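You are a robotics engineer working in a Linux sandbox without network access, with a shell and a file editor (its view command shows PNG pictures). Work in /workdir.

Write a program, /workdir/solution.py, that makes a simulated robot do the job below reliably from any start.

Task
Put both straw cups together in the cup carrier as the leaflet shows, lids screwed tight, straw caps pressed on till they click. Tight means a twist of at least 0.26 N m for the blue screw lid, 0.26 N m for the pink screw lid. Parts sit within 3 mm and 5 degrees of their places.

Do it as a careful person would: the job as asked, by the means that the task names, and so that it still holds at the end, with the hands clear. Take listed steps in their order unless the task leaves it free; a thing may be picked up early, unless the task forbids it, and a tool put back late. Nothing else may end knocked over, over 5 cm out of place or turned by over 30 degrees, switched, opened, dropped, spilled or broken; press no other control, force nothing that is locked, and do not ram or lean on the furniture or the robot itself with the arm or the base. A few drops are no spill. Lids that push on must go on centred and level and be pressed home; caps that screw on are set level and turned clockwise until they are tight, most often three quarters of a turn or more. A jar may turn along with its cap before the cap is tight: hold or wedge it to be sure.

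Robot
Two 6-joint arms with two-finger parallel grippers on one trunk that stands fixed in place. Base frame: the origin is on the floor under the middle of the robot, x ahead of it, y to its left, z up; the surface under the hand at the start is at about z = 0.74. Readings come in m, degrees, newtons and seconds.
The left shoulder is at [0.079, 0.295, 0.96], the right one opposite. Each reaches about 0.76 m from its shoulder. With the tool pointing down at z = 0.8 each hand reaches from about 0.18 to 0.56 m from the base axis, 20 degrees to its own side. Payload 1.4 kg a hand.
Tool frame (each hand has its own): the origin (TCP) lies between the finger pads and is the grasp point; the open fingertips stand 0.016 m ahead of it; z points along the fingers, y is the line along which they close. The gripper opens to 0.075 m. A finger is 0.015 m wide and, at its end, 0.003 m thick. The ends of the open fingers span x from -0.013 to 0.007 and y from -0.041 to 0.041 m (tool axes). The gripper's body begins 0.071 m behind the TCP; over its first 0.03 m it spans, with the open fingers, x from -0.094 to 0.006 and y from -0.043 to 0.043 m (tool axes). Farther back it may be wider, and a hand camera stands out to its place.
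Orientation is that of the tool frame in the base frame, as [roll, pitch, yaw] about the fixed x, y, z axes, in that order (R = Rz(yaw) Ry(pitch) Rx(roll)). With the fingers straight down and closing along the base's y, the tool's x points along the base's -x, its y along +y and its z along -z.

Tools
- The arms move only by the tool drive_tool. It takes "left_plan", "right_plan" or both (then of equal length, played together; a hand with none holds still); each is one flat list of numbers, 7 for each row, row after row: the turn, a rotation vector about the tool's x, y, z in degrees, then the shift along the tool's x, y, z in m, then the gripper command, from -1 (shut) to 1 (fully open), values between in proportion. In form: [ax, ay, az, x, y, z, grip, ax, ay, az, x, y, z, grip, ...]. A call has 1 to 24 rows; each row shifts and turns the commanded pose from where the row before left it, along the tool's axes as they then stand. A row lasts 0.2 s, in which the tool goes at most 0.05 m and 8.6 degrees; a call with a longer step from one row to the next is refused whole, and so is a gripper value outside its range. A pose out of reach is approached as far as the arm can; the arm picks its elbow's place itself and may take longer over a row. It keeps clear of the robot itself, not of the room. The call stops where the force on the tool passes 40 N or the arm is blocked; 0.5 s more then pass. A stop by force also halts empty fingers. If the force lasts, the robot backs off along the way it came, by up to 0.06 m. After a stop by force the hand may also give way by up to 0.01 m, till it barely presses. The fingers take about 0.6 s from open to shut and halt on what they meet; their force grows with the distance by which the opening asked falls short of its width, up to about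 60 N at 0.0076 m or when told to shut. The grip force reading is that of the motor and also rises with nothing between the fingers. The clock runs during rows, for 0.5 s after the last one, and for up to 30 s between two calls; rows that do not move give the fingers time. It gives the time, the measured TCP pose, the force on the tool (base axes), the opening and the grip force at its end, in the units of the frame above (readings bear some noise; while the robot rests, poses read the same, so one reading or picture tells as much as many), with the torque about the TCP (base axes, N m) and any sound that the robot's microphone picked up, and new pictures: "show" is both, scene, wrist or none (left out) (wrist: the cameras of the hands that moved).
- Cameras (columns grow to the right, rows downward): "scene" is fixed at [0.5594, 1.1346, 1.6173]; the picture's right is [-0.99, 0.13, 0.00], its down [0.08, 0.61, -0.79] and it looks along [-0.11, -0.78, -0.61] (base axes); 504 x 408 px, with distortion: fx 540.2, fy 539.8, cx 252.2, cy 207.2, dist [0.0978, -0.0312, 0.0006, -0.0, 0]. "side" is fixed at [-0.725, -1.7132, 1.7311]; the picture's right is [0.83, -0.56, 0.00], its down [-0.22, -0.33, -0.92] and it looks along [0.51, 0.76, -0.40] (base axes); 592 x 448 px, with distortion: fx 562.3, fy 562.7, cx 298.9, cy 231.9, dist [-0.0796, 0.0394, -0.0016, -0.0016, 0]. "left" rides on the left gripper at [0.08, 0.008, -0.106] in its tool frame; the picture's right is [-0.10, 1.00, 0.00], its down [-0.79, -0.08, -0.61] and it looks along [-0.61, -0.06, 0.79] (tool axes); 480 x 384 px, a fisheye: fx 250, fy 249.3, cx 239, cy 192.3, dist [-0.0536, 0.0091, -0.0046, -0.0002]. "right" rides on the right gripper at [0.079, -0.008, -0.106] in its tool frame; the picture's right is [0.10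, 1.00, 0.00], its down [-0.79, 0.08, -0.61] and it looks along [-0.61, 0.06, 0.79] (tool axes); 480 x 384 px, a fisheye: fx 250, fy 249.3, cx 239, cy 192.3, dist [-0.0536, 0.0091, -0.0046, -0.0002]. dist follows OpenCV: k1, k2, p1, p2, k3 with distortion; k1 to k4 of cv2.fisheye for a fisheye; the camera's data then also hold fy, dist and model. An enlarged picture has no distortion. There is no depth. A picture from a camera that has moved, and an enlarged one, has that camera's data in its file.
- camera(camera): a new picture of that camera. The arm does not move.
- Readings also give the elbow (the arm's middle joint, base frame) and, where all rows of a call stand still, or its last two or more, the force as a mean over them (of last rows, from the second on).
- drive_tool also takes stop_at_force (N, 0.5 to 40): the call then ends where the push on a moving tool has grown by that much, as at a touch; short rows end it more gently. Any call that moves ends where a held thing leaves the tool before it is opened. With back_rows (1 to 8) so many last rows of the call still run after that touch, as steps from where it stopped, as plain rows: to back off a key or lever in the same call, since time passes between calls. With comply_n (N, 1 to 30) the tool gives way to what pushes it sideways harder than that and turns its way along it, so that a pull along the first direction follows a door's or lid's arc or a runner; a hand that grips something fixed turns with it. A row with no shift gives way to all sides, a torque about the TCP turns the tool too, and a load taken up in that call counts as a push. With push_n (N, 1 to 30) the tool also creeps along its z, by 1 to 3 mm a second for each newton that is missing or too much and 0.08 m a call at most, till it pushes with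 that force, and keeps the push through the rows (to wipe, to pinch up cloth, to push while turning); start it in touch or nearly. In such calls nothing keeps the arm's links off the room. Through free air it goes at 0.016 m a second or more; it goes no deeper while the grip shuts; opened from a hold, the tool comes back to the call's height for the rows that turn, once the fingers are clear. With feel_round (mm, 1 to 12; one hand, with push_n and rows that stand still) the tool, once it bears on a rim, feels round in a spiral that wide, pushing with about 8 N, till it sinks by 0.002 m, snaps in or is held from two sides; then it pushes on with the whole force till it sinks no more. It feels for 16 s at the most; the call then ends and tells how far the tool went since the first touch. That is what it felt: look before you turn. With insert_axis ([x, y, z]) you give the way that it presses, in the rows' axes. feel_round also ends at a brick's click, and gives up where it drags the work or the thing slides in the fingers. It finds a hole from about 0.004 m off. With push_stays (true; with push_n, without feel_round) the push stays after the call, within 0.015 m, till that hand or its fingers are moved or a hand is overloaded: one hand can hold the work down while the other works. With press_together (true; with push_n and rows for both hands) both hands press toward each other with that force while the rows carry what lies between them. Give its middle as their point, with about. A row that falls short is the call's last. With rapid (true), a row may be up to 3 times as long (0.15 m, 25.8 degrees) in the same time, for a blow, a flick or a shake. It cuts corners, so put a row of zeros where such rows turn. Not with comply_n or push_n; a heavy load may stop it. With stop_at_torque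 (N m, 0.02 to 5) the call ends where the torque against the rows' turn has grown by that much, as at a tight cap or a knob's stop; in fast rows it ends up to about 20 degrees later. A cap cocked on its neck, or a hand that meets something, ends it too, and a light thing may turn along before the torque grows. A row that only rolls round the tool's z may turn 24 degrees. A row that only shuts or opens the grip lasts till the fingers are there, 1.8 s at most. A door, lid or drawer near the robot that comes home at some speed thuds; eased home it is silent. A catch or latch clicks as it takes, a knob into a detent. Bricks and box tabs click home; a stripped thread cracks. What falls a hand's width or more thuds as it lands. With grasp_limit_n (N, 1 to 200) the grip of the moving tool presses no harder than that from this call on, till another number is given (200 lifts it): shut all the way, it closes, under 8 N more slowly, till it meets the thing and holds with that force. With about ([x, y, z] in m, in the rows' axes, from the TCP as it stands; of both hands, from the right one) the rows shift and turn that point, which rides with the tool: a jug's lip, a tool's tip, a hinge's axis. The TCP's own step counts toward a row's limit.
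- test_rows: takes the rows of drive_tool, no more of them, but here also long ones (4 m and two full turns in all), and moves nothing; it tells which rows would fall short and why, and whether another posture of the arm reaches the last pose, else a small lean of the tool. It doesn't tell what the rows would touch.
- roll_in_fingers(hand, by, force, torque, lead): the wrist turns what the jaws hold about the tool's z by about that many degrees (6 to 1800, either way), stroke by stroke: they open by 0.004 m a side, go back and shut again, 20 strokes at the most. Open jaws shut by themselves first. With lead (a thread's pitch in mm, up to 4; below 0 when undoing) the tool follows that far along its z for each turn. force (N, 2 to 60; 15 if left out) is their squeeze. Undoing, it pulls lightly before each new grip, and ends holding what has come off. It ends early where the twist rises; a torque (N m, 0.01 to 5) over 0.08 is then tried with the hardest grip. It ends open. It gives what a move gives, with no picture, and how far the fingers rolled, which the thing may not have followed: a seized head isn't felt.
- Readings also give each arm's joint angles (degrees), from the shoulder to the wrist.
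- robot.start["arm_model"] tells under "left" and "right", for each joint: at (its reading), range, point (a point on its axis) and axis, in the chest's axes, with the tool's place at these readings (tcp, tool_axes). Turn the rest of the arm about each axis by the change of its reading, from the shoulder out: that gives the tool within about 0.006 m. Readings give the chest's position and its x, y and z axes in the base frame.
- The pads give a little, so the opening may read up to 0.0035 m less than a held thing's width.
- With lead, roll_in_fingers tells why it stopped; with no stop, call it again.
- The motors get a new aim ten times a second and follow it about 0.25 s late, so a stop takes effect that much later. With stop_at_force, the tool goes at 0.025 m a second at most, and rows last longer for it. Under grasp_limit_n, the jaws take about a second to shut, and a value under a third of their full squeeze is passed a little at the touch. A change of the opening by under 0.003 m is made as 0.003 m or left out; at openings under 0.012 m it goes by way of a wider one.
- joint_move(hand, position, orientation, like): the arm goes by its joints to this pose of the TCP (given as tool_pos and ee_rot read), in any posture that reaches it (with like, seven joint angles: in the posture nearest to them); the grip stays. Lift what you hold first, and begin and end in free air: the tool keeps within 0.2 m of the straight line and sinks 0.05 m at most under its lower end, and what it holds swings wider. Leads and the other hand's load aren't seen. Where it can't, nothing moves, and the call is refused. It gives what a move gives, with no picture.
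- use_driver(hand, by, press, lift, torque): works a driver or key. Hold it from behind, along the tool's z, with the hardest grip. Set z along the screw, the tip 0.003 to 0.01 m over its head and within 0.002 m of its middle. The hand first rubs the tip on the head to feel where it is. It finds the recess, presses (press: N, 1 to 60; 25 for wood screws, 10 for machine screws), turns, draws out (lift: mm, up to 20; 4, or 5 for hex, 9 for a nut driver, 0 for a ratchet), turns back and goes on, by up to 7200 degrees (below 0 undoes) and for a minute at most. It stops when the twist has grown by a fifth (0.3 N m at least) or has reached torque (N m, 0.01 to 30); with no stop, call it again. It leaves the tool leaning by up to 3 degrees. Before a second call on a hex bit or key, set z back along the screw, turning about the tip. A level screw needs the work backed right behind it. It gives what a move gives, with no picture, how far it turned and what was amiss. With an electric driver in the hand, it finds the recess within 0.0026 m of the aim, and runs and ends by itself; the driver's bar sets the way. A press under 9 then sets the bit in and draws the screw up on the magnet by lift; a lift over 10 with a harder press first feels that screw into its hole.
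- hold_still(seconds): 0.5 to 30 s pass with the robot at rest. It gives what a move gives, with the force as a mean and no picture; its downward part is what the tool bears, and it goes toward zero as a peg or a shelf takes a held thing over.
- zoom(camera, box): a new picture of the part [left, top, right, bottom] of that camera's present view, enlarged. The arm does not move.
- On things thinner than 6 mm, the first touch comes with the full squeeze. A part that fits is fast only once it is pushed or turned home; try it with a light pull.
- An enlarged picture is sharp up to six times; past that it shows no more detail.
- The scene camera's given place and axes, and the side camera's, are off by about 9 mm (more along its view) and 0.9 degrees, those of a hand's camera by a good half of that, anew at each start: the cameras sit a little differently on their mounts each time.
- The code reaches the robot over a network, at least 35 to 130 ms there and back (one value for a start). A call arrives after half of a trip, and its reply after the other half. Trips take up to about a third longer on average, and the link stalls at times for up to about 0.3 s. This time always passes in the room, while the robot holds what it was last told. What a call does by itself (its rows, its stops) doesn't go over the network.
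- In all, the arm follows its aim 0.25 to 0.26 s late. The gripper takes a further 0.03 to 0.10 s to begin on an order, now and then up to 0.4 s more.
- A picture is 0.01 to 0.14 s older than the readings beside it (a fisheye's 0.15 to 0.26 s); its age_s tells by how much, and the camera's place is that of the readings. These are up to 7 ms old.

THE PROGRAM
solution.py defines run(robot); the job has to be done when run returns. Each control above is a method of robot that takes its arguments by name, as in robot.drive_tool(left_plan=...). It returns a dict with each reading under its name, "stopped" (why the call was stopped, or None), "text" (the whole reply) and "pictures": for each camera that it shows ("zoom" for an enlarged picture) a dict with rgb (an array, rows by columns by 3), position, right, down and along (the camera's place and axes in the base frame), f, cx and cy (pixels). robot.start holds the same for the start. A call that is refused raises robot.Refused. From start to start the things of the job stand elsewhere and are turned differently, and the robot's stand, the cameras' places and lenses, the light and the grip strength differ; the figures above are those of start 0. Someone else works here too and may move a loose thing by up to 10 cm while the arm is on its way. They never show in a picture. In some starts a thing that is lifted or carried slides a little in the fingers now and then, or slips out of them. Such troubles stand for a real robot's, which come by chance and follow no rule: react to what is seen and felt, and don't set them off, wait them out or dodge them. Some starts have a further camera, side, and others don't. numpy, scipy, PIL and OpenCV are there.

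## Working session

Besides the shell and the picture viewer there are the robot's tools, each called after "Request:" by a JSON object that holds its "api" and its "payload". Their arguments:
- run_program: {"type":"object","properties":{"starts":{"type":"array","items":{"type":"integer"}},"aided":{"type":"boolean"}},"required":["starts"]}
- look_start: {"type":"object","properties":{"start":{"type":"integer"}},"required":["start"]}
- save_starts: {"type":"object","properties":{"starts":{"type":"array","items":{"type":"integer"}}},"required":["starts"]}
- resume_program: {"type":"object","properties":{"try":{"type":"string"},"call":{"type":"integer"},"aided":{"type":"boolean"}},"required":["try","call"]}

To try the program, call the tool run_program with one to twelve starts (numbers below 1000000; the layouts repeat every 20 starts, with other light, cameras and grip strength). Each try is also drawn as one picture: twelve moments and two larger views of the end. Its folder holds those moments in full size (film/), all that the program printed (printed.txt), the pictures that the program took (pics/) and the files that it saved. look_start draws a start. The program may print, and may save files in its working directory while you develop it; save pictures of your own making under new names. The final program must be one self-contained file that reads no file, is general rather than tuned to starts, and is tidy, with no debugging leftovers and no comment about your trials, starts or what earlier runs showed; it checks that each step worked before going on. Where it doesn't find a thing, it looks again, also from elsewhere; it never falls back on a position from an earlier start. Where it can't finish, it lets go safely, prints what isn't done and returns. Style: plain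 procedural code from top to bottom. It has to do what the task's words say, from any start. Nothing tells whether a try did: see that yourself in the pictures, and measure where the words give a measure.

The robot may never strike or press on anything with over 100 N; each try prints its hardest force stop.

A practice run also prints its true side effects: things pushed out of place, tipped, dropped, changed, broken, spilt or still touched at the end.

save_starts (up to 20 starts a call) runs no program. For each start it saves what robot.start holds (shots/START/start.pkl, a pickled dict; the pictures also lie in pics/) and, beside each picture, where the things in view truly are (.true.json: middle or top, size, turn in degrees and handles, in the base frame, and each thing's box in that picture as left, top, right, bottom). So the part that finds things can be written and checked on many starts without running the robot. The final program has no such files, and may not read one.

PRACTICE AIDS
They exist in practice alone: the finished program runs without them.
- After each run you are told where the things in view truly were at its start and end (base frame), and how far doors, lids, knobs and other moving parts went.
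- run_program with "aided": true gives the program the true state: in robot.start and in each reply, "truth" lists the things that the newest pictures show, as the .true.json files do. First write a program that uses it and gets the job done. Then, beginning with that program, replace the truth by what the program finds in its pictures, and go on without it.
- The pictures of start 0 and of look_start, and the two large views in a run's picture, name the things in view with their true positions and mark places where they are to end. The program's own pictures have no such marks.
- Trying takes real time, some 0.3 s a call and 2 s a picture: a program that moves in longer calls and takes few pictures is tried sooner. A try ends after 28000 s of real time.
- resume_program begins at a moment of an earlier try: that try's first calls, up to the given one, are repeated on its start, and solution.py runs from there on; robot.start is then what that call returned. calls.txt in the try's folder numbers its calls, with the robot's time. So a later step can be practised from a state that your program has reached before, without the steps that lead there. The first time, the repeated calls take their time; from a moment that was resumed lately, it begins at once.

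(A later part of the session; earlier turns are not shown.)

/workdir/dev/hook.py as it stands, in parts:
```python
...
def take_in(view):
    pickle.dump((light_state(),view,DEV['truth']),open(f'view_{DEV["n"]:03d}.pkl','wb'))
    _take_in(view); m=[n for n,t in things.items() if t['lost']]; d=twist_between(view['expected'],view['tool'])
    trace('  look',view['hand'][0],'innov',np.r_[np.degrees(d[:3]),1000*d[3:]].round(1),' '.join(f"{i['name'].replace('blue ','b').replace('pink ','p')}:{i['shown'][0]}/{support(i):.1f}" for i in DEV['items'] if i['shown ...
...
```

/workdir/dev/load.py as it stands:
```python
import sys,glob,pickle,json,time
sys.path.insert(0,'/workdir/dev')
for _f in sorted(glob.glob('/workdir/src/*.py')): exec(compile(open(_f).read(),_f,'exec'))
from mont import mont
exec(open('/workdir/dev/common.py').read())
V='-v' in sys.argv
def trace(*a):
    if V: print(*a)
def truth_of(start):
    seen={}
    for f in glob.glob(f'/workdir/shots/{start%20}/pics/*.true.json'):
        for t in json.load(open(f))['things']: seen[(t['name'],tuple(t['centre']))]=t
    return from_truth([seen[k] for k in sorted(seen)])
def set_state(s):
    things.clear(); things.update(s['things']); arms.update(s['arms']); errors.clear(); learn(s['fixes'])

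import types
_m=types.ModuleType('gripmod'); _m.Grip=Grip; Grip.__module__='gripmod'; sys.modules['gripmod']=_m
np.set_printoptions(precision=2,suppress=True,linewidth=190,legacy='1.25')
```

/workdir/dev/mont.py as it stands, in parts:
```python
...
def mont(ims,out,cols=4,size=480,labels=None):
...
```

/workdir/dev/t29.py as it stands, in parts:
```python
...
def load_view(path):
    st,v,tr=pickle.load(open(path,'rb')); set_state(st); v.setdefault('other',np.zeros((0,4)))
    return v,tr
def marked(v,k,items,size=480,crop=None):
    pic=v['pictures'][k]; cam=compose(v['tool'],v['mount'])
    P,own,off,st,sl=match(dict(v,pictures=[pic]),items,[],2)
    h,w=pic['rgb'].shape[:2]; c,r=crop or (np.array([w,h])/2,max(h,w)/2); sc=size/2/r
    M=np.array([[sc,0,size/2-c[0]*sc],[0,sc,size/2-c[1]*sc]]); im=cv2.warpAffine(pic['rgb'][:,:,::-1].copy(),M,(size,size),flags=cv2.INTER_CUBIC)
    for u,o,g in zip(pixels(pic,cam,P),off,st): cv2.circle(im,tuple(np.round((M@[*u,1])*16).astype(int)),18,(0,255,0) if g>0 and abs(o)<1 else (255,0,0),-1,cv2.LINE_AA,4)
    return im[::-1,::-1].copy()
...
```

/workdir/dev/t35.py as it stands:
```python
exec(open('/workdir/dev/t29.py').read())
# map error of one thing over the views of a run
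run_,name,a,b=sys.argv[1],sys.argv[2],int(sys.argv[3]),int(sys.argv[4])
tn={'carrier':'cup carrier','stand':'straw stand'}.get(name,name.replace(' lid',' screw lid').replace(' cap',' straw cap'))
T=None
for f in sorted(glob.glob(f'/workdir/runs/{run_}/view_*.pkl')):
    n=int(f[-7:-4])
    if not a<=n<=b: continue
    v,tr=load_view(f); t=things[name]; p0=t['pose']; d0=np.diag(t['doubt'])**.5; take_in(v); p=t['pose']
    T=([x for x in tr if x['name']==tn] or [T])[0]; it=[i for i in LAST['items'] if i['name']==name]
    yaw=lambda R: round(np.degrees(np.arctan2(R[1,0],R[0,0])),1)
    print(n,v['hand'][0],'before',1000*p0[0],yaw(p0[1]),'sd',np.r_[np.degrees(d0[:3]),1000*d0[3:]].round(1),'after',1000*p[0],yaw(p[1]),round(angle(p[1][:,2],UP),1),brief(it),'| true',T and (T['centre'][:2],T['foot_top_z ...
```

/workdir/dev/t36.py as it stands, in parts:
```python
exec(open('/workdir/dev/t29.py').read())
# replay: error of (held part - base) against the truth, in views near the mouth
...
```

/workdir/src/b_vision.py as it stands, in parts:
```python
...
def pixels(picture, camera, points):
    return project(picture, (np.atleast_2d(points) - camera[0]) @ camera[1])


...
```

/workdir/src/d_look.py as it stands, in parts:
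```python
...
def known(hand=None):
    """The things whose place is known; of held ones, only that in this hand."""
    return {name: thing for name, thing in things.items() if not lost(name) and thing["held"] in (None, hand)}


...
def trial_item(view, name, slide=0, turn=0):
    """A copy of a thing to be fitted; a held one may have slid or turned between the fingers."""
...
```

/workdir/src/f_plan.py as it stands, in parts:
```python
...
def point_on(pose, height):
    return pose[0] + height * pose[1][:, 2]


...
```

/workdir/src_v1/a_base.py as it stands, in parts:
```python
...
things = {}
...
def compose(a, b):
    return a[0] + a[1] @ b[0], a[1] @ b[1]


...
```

```bash
cd /workdir; export OMP_NUM_THREADS=1 OPENBLAS_NUM_THREADS=1; python3 dev/t35.py 020_start45 "pink cup" 276 410 | cut -c1-200;  python3 dev/t29.py 020_start45 355b 378z 482b 496z
```

```text
279 r before [ 448.97 -200.71  749.2 ] 0.1 sd [0.  0.  0.  1.6 1.6 0.3] after [ 447.93 -200.73  749.24] 0.1 0.0 pcup:37/0.5 | true ([0.454, -0.193], 0.749, -163.0, 0)
281 r before [ 447.93 -200.73  749.24] 0.1 sd [0.  0.  0.  0.4 0.3 0.3] after [ 447.76 -200.66  749.29] 0.1 0.0 pcup:39/0.4 | true ([0.454, -0.193], 0.749, -163.0, 0)
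290 r before [ 447.76 -200.66  749.29] 0.1 sd [0.  0.  0.  1.5 1.5 0.4] after [ 447.98 -200.67  749.35] 0.1 0.0 pcup:33/0.5 | true ([0.454, -0.193], 0.749, -163.0, 0)
300 r before [ 447.98 -200.67  749.35] 0.1 sd [0.  0.  0.  1.6 1.6 0.4] after [ 447.96 -200.53  749.42] 0.1 0.0 pcup:38/0.5 | true ([0.454, -0.193], 0.749, -163.0, 0)
308 r before [ 447.96 -200.53  749.42] 0.1 sd [0.  0.  0.  1.6 1.6 0.4] after [ 447.7  -199.04  749.56] 0.1 0.0 pcup:41/0.6 | true ([0.453, -0.193], 0.749, -163.0, 0)
312 l before [ 447.7  -199.04  749.56] 0.1 sd [0.  0.  0.  0.5 0.5 0.4] after [ 448.63 -199.72  749.62] 0.1 0.0 pcup:62/0.3 | true ([0.453, -0.193], 0.749, -163.0, 0)
315 l before [ 448.63 -199.72  749.62] 0.1 sd [0.  0.  0.  0.3 0.5 0.4] after [ 448.55 -200.06  749.46] 0.1 0.0 pcup:44/0.6 | true ([0.453, -0.193], 0.749, -163.0, 0)
322 r before [ 448.55 -200.06  749.46] 0.1 sd [0.  0.  0.  1.5 1.6 0.3] after [ 448.8  -201.49  749.32] 0.5 0.0  | true ([0.453, -0.193], 0.749, -163.0, 0)
324 r before [ 448.8  -201.49  749.32] 0.5 sd [0.  0.  0.  1.5 1.6 0.3] after [ 448.5  -201.47  749.15] 0.3 0.0  | true ([0.453, -0.193], 0.749, -163.0, 0)
333 r before [ 448.5  -201.47  749.15] 0.3 sd [0.  0.  0.  2.1 2.2 0.3] after [ 448.39 -200.77  749.16] 0.4 0.0  | true ([0.453, -0.193], 0.749, -163.0, 0)
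340 r before [ 448.39 -200.77  749.16] 0.4 sd [0.  0.  0.  2.1 2.2 0.3] after [ 447.93 -201.04  748.92] 0.3 0.0  | true ([0.453, -0.193], 0.749, -163.0, 0)
342 r before [ 447.93 -201.04  748.92] 0.3 sd [0.  0.  0.  2.1 2.2 0.3] after [ 448.07 -201.35  748.82] 0.3 0.0  | true ([0.453, -0.193], 0.749, -163.0, 0)
347 r before [ 448.07 -201.35  748.82] 0.3 sd [0.  0.  0.  2.1 2.2 0.3] after [ 447.73 -201.67  748.75] 0.4 0.0  | true ([0.453, -0.193], 0.749, -163.0, 0)
350 r before [ 447.73 -201.67  748.75] 0.4 sd [0.  0.  0.  2.1 2.2 0.3] after [ 445.65 -201.42  748.75] 0.4 0.0 pcup:55/0.6 | true ([0.453, -0.193], 0.749, -163.0, 0)
355 r before [ 445.65 -201.42  748.75] 0.4 sd [0.  0.  0.  0.3 0.3 0.3] after [ 445.13 -200.44  748.73] 0.4 0.0 pcup:56/0.8 | true ([0.453, -0.193], 0.749, -163.0, 0)
360 r before [ 445.13 -200.44  748.73] 0.4 sd [0.  0.  0.  0.2 0.2 0.3] after [ 444.89 -200.27  748.72] 0.4 0.0 pcup:48/0.8 | true ([0.453, -0.193], 0.749, -163.0, 0)
365 r before [ 444.89 -200.27  748.72] 0.4 sd [0.  0.  0.  0.2 0.2 0.3] after [ 444.78 -200.06  748.7 ] 0.4 0.0 pcup:54/0.7 | true ([0.453, -0.193], 0.749, -163.0, 0)
369 r before [ 444.78 -200.06  748.7 ] 0.4 sd [0.  0.  0.  0.7 0.7 0.4] after [ 444.49 -199.69  748.66] 0.4 0.0 pcup:43/0.8 | true ([0.453, -0.193], 0.749, -163.0, 0)
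372 r before [ 444.49 -199.69  748.66] 0.4 sd [0.  0.  0.  1.5 1.5 0.4] after [ 444.25 -199.52  748.68] 0.4 0.0 pcup:56/0.9 | true ([0.453, -0.193], 0.749, -163.0, 0)
378 r before [ 444.25 -199.52  748.68] 0.4 sd [0.  0.  0.  0.4 0.4 0.4] after [ 443.46 -198.27  748.7 ] 0.4 0.0 pcup:64/0.8 | true ([0.453, -0.193], 0.749, -163.0, 0)
382 r before [ 443.46 -198.27  748.7 ] 0.4 sd [0.  0.  0.  0.7 0.7 0.4] after [ 443.25 -198.18  748.7 ] 0.4 0.0 pcup:62/0.7 | true ([0.453, -0.193], 0.749, -163.0, 0)
385 r before [ 443.25 -198.18  748.7 ] 0.4 sd [0.  0.  0.  1.5 1.5 0.4] after [ 443.49 -198.35  748.7 ] 0.4 0.0 pcup:70/0.7 | true ([0.453, -0.193], 0.749, -163.0, 0)
391 r before [ 443.49 -198.35  748.7 ] 0.4 sd [0.  0.  0.  0.4 0.4 0.4] after [ 443.46 -198.21  748.7 ] 0.4 0.0 pcup:60/0.8 | true ([0.453, -0.193], 0.749, -163.0, 0)
396 r before [ 443.46 -198.21  748.7 ] 0.4 sd [0.  0.  0.  0.2 0.2 0.5] after [ 443.29 -198.07  748.7 ] 0.4 0.0 pcup:55/0.9 | true ([0.453, -0.193], 0.749, -163.0, 0)
400 r before [ 443.29 -198.07  748.7 ] 0.4 sd [0.  0.  0.  0.7 0.7 0.5] after [ 443.31 -197.95  748.7 ] 0.4 0.0 pcup:51/0.9 | true ([0.453, -0.193], 0.749, -162.0, 0)
403 r before [ 443.31 -197.95  748.7 ] 0.4 sd [0.  0.  0.  1.5 1.5 0.5] after [ 443.19 -198.13  748.68] 0.4 0.0 pcup:72/0.8 | true ([0.453, -0.193], 0.749, -162.0, 0)
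406 r before [ 443.19 -198.13  748.68] 0.4 sd [0.  0.  0.  0.4 0.4 0.5] after [ 443.3  -198.15  748.67] 0.4 0.0 pcup:65/0.8 | true ([0.453, -0.193], 0.749, -162.0, 0)
409 r before [ 443.3  -198.15  748.67] 0.4 sd [0.  0.  0.  0.7 0.7 0.5] after [ 443.19 -198.07  748.67] 0.4 0.0 pcup:55/0.9 | true ([0.452, -0.193], 0.749, -162.0, 0)
355b 0.16s carrier:239/0.9 stand:71/0.7 bcap:34/1.0 plid:163/0.6 bbumper:57/0.5 pbumper:90/0.6 pstraw:30/1.0 pcup:56/0.8 blid:86/0.9 None
378z 0.16s carrier:241/0.9 stand:68/0.7 bcap:34/1.0 plid:163/0.6 bbumper:72/0.4 pbumper:64/0.7 pstraw:27/0.9 pcup:64/0.8 blid:84/0.8 None
482b 0.16s carrier:39/1.0 stand:149/0.7 bstraw:108/1.0 bcap:32/1.0 pcap:34/0.6 bbumper:32/0.6 pstraw:77/0.8 blid:61/1.0 plid:21/0.4 None
496z 0.20s carrier:111/1.0 stand:86/0.8 bstraw:82/0.9 bcap:51/0.8 pcap:34/0.6 bbumper:93/0.5 pstraw:79/1.0 blid:178/0.8 plid:63/0.7 None
```

View /workdir/v/s.jpg

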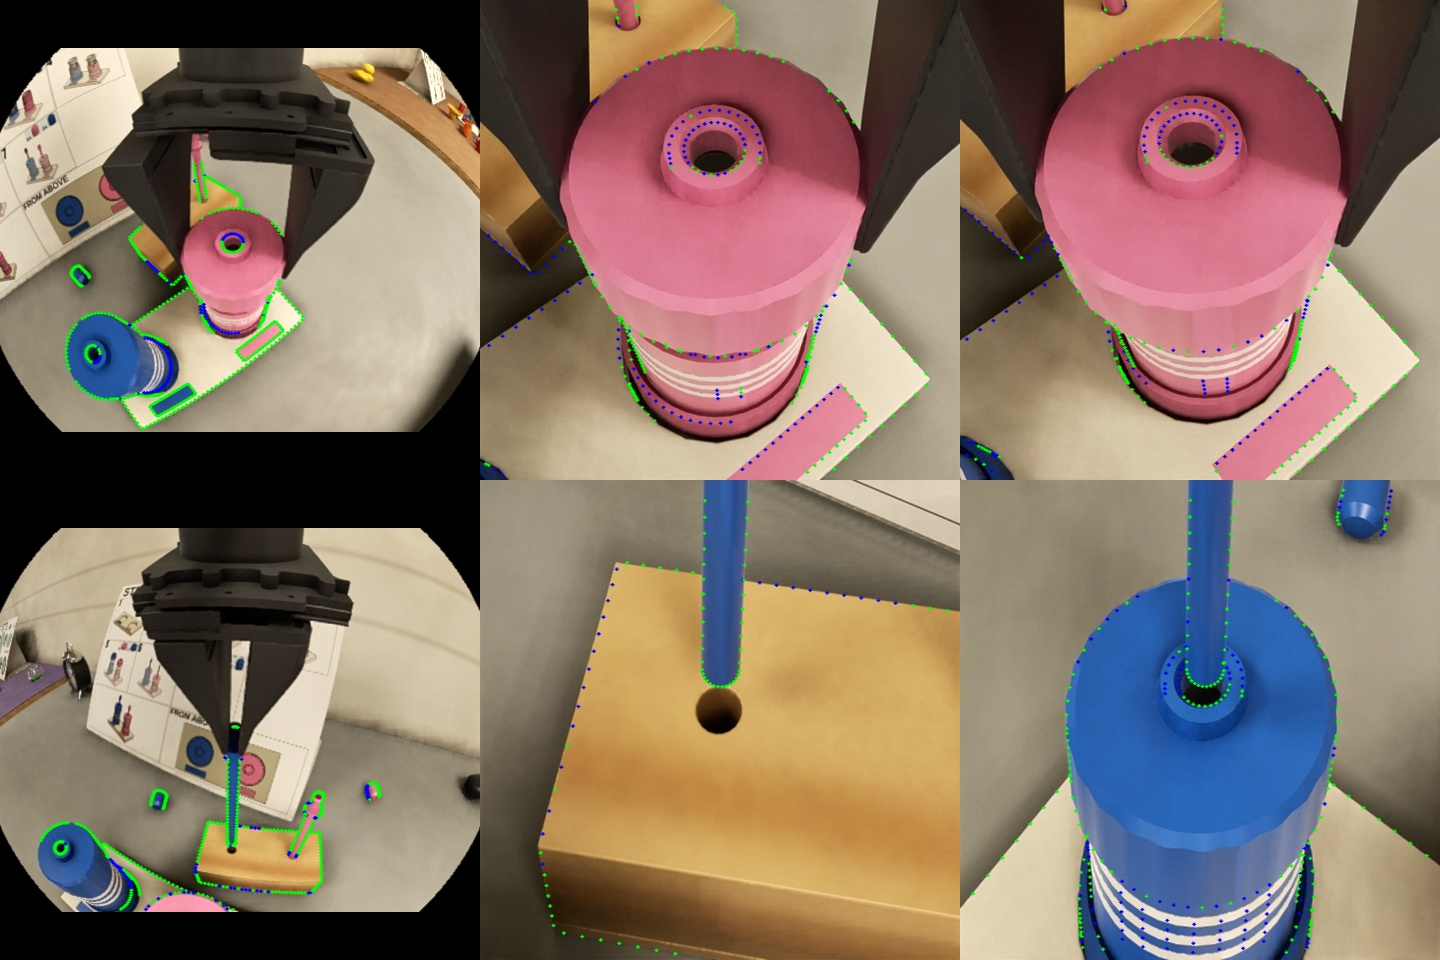

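```bash
cd /workdir; export OMP_NUM_THREADS=1 OPENBLAS_NUM_THREADS=1; cat > dev/t41.py <<'E'
exec(open('/workdir/dev/t29.py').read())
# t41.py RUN n:k:name:height:radius ... crop round a point of a thing
tiles=[]
for a in [a for a in sys.argv[2:] if a[0]!='-']:
    n,k,name,h,r=a.split(':'); name=name.replace('_',' ')
    v,tr=load_view(f'/workdir/runs/{sys.argv[1]}/view_{int(n):03d}.pkl'); take_in(v)
    items=[trial_item(v,x) for x in known(v['hand']) if x!='leaflet']; it=[i for i in items if i['name']==name][0]
    cam=compose(v['tool'],v['mount']); P=point_on(it['pose'],float(h)/1000); pic=v['pictures'][int(k)]
    tiles.append(marked(v,int(k),items,480,(pixels(pic,cam,P)[0],pic['f']*float(r)/1000/np.linalg.norm(P-cam[0]))))
    print(a,it['shown'] if 'shown' in it else '',1000*things[name].get('in_hand',[np.zeros(3)])[0])
mont(tiles,'/workdir/v/s.jpg',min(3,len(tiles)),480)
E
ls runs/020_start45/view_4[789]* runs/020_start45/view_5*| xargs -n1 basename | tr '\n' ' '; python3 dev/t41.py 020_start45 482:0:blue_straw:118:22 473:1:blue_straw:112:25 475:0:blue_straw:115:22 507:1:blue_straw:112:30 485:1:blue_lid:30:16 554:1:pink_straw:112:30
```

```text
view_473.pkl view_475.pkl view_482.pkl view_485.pkl view_491.pkl view_496.pkl view_499.pkl view_502.pkl view_507.pkl view_510.pkl view_512.pkl view_516.pkl view_519.pkl view_526.pkl view_531.pkl view_536.pkl view_541.pkl view_546.pkl view_549.pkl view_554.pkl view_557.pkl view_561.pkl view_564.pkl view_574.pkl view_578.pkl view_581.pkl view_591.pkl view_595.pkl view_598.pkl 482:0:blue_straw:118:22  [ 39.72   0.62 129.82]
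473:1:blue_straw:112:25  [0. 0. 0.]
475:0:blue_straw:115:22  [0. 0. 0.]
507:1:blue_straw:112:30  [ 41.65   1.03 130.44]
485:1:blue_lid:30:16  [ 4.14  0.07 16.66]
554:1:pink_straw:112:30  [ 43.5    0.59 124.12]
```

View /workdir/v/s.jpg

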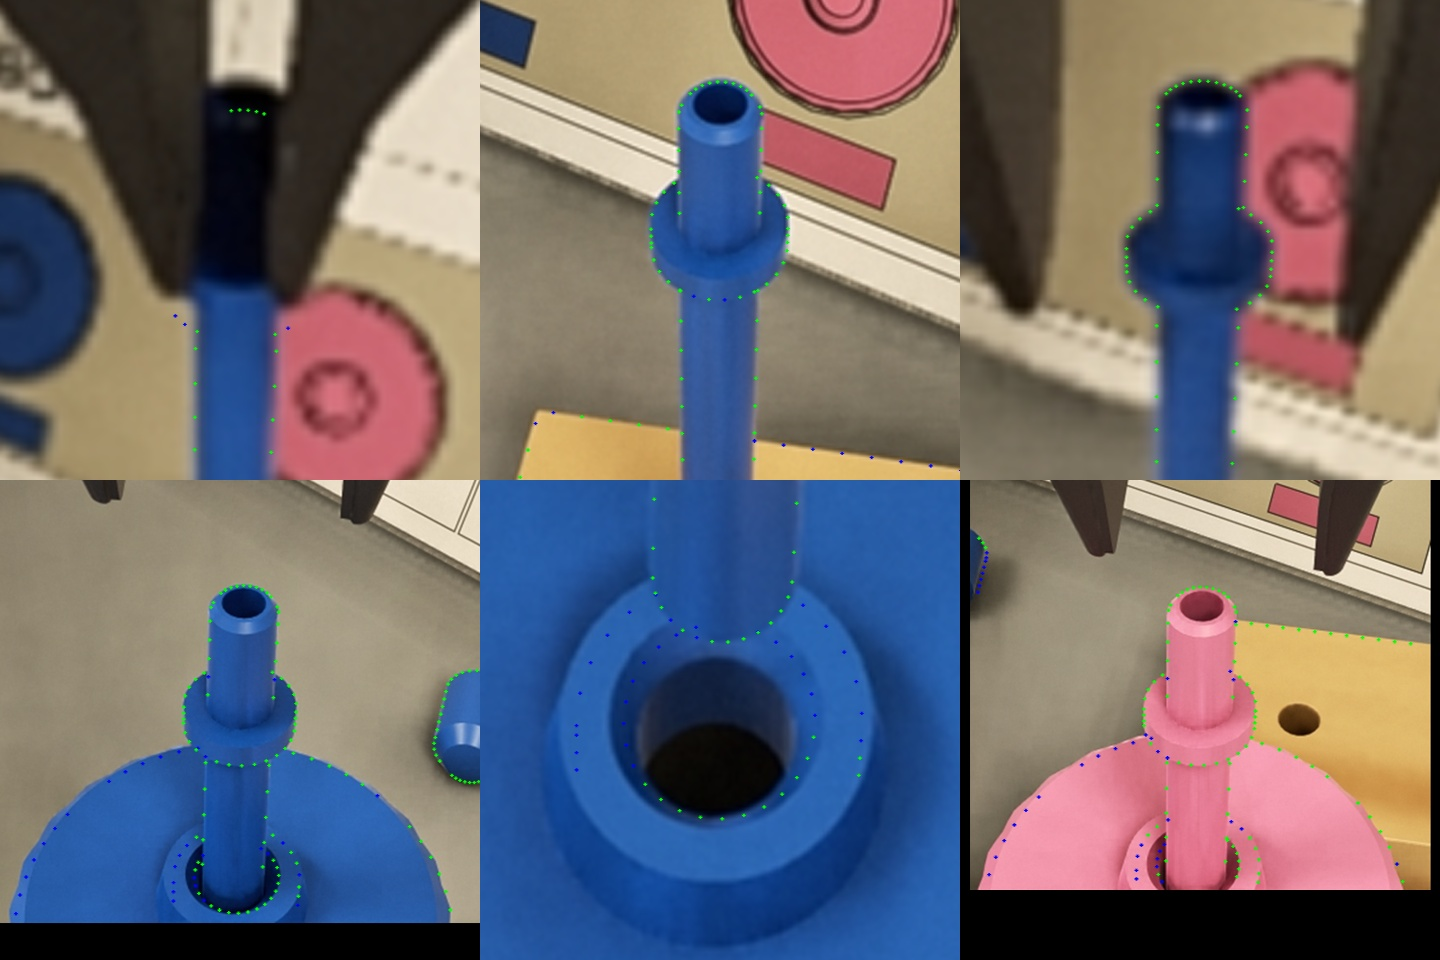

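```bash
cd /workdir; wc -l src/*.py; cat src/a_base.py; cat dev/mk.sh dev/final.sh
```

```text
  221 src/a_base.py
  416 src/b_vision.py
  295 src/c_motion.py
  190 src/d_look.py
  246 src/e_find.py
  204 src/f_plan.py
  408 src/g_skills.py
   95 src/h_job.py
 2075 total
"""Put two straw cups together in their carrier.

The hand cameras find the parts by fitting their known outlines. The same fit tells where
each hand truly is, so the arms' errors are learnt on the way. Lengths are in metres (shape
tables in millimetres), angles in degrees unless a rotation vector holds them.
"""
from collections import namedtuple
from contextlib import suppress
from itertools import combinations, product

import cv2
import numpy as np
from scipy.linalg import block_diag
from scipy.spatial.distance import cdist
from scipy.spatial.transform import Rotation

TABLE = 0.74
UP = np.array([0.0, 0.0, 1.0])
HANDS = ("left", "right")
COLOURS = ("blue", "pink")

things = {}
arms = {}
errors = {}
heard = []


class Trouble(Exception):
    """A step did not work out."""


# ---------------------------------------------------------------- geometry

def rot(vector):
    return cv2.Rodrigues(np.asarray(vector, float))[0]


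def rotvec(R):
    return Rotation.from_matrix(R).as_rotvec()


def about(axis, degrees):
    return rot(np.radians(degrees) * np.eye(3)["xyz".index(axis)])


def unit(v):
    return v / (np.linalg.norm(v, axis=-1, keepdims=True) + 1e-12)


def skew(v):
    return np.array([[0, -v[2], v[1]], [v[2], 0, -v[0]], [-v[1], v[0], 0]])


def angle(a, b):
    return np.degrees(np.arccos(np.clip(unit(a) @ unit(b), -1, 1)))


def swing(a, b):
    """The shortest turn that takes direction a to direction b."""
    return rot(unit(np.cross(a, b)) * np.radians(angle(a, b)))


def compose(a, b):
    return a[0] + a[1] @ b[0], a[1] @ b[1]


def inverse(a):
    return -a[1].T @ a[0], a[1].T


def shifted(pose, by):
    return pose[0] + by, pose[1]


def twisted(pose, twist):
    return pose[0] + twist[3:], rot(twist[:3]) @ pose[1]


def twist_between(a, b):
    return np.r_[rotvec(b[1] @ a[1].T), b[0] - a[0]]


# ---------------------------------------------------------------- the arms' kinematics

SIDE = {"left": 1, "right": -1}
FINGERS_DOWN = np.diag([-1.0, 1.0, -1.0])
WRIST_TO_TCP = np.array([-0.044, 0.0, -0.1663])
JOINT_LOW = np.array([-140.0, -88, 2, -88, -88, -118])
JOINT_HIGH = np.array([140.0, 118, 175, 88, 88, 118])


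def arm_base(hand):
    return np.array([0.06, 0.3 * SIDE[hand], 0.96])


def chain(hand, q):
    """A point on each joint's axis, the axes, and the tool's pose."""
    base = arm_base(hand)
    R1 = about("z", q[0])
    shoulder = base + 0.02 * R1[:, 0]
    elbow = shoulder + 0.264 * (R1 @ about("y", q[1]))[:, 2]
    forearm_end = elbow + R1 @ about("y", q[1] + q[2] - 90) @ [0.245, 0, 0.06]
    R4 = R1 @ about("y", q[1] + q[2] + q[3] - 180)
    wrist = forearm_end - 0.074 * R4[:, 2]
    R6 = R4 @ about("x", q[4]) @ about("z", q[5])
    points = np.array([base, shoulder, elbow, forearm_end, wrist, wrist])
    axes = np.array([UP, R1[:, 1], R1[:, 1], R1[:, 1], R4[:, 0], R6[:, 2]])
    return points, axes, (wrist + R6 @ WRIST_TO_TCP, R6 @ FINGERS_DOWN)


def tool_at(hand, q):
    return chain(hand, q)[2]


def jacobian(hand, q):
    points, axes, (tcp, _) = chain(hand, q)
    return np.vstack([axes.T, np.cross(axes, tcp - points).T])


def joints_for(hand, pose):
    """The joint angles for a tool pose; out of reach, the elbow's is beyond its range."""
    G = pose[1] @ FINGERS_DOWN
    w = pose[0] - G @ WRIST_TO_TCP - arm_base(hand)
    turn = np.degrees(np.arctan2(w[1], w[0]))
    M = about("z", -turn) @ G
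    pitch = np.arctan2(M[0, 2], M[2, 2])
    lean, roll = -np.arcsin(np.clip(M[1, 2], -1, 1)), np.arctan2(M[1, 0], M[1, 1])
    out, up = np.hypot(w[0], w[1]) - 0.02 + 0.074 * np.sin(pitch), w[2] + 0.074 * np.cos(pitch)
    span, upper, fore = np.hypot(out, up), 0.264, np.hypot(0.245, 0.06)
    bend = np.arccos(np.clip((span ** 2 - upper ** 2 - fore ** 2) / (2 * upper * fore), -1, 1))
    lift = np.arctan2(out, up) - np.arctan2(fore * np.sin(bend), upper + fore * np.cos(bend))
    lift, bend, pitch, lean, roll = np.degrees([lift, bend, pitch, lean, roll])
    elbow = bend + 13.76
    q = np.array([turn, lift, elbow, pitch - lift - elbow + 180, lean, roll])
    if span > upper + fore:
        q[2] = 1 - 1000 * (span - upper - fore)
    return q


def joint_room(q):
    """Degrees to the nearest joint limit; a nearly straight elbow counts as one."""
    return min((q - JOINT_LOW).min(), (JOINT_HIGH - q).min(), (q[2] - 24) / 2)


# ---------------------------------------------------------------- where the hands truly are
# The true pose differs from the read one by a twist. That twist is a Gaussian process over
# the postures: offsets and slow drifts of the joints, their play, and errors of the mounts.

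JOINT_OFFSET = np.radians([1.0, 1.0, 1.2, 2.0, 2.0, 3.0])
JOINT_DRIFT = np.radians([0.3, 0.4, 0.4, 0.5, 0.5, 0.5])
JOINT_PLAY = np.radians([0.15, 0.12, 0.12, 0.2, 0.2, 0.25])
MOUNT_ERROR = np.r_[np.radians([0.7, 0.7, 0.7]), 0.003, 0.003, 0.003]
TOOL_ERROR = np.r_[np.radians([0.7, 0.7, 0.7]), 0.001, 0.001, 0.001]
LOOSE_ERROR = np.r_[np.radians([0.3, 0.3, 0.3]), 0.001, 0.001, 0.001]
MAP_ERROR = np.r_[0, 0, np.radians(3), 0.02, 0.02, 0.005]


def posture(hand, q):
    """What the error process needs to know about a posture."""
    tcp, R = tool_at(hand, q)

    def lever(point):
        return np.block([[np.eye(3), np.zeros((3, 3))], [-skew(tcp - point), np.eye(3)]])

    J = jacobian(hand, q)
    fixed = np.hstack([J * JOINT_OFFSET, lever(arm_base(hand)) * MOUNT_ERROR,
                       np.kron(np.eye(2), R) * TOOL_ERROR])
    return dict(hand=hand, q=q, J=J, fixed=fixed, map=lever([0.45, 0, TABLE]) * MAP_ERROR,
                travel=arms[hand]["travel"] + abs(q - arms[hand]["q"]))


def covariance(rows, columns):
    def stack(postures, key):
        return np.array([p[key] for p in postures])

    def outer(key, weight=None):
        a, b = stack(rows, key), stack(columns, key)
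        if weight is None:
            return np.einsum("aik,bjk->aibj", a, b)
        return np.einsum("aik,abk,bjk->aibj", a, weight, b)

    apart = stack(rows, "q")[:, None] - stack(columns, "q")
    near = np.exp(-0.5 * ((apart / 45) ** 2).sum(2))
    moved = abs(stack(rows, "travel")[:, None] - stack(columns, "travel"))
    joints = near[..., None] * JOINT_DRIFT ** 2 + np.exp(-moved / 6) * JOINT_PLAY ** 2
    own = outer("fixed") + outer("J", joints) + np.einsum("ab,ij->aibj", near, np.diag(LOOSE_ERROR ** 2))
    same = stack(rows, "hand")[:, None] == stack(columns, "hand")
    return (own * same[:, None, :, None] + outer("map")).reshape(6 * len(rows), -1)


def learn(fixes):
    """Take in fixes: postures with the information on their twist, and that times the twist (evidence)."""
    own = [[fix for fix in errors.get("fixes", []) + fixes if fix["hand"] == hand] for hand in HANDS]
    fixes = [fix for series in own for fix in series[:6] + series[6:][-34:]]
    known = block_diag(*[fix["information"] for fix in fixes])
    gain = np.linalg.inv(np.eye(len(known)) + known @ covariance(fixes, fixes))
    errors.update(fixes=fixes, weights=gain @ np.concatenate([fix["evidence"] for fix in fixes]), certainty=gain @ known)


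def errors_at(postures):
    """The expected twists from the read poses to the true ones, and their covariance."""
    prior = covariance(postures, postures)
    if not errors:
        return np.zeros((len(postures), 6)), prior
    link = covariance(postures, errors["fixes"])
    return (link @ errors["weights"]).reshape(-1, 6), prior - link @ errors["certainty"] @ link.T


def true_pose(hand, q=None):
    q = arms[hand]["q"] if q is None else q
    return twisted(tool_at(hand, q), errors_at([posture(hand, q)])[0][0])


def true_joints(hand, pose):
    """The joint readings at which the tool truly has this pose."""
    q = joints_for(hand, pose)
    for _ in range(2):
        q = joints_for(hand, twisted(pose, -errors_at([posture(hand, q)])[0][0]))
    return q


#!/bin/bash
# dev build: mk.sh [experiment]
cd /workdir; cat src/*.py dev/hook.py $1 > solution.py; echo "run = guarded(run)" >> solution.py; python3 -m py_compile solution.py
#!/bin/bash
cd /workdir; python3 - <<'P'
import glob,re
s=''.join(open(f).read() for f in sorted(glob.glob('src/*.py')))
s=re.sub(r'\n *if [^\n]*:\n *trace\([^\n]*(?=\n {4}\S)','',s) if False else s
s=''.join(l for l in s.splitlines(True) if not l.lstrip().startswith('trace(') and not l.rstrip().endswith('# dev'))
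open('solution.py','w').write(s.rstrip('\n')+'\n')
P
python3 -m py_compile solution.py; python3 -m pyflakes solution.py 2>/dev/null; wc solution.py
```

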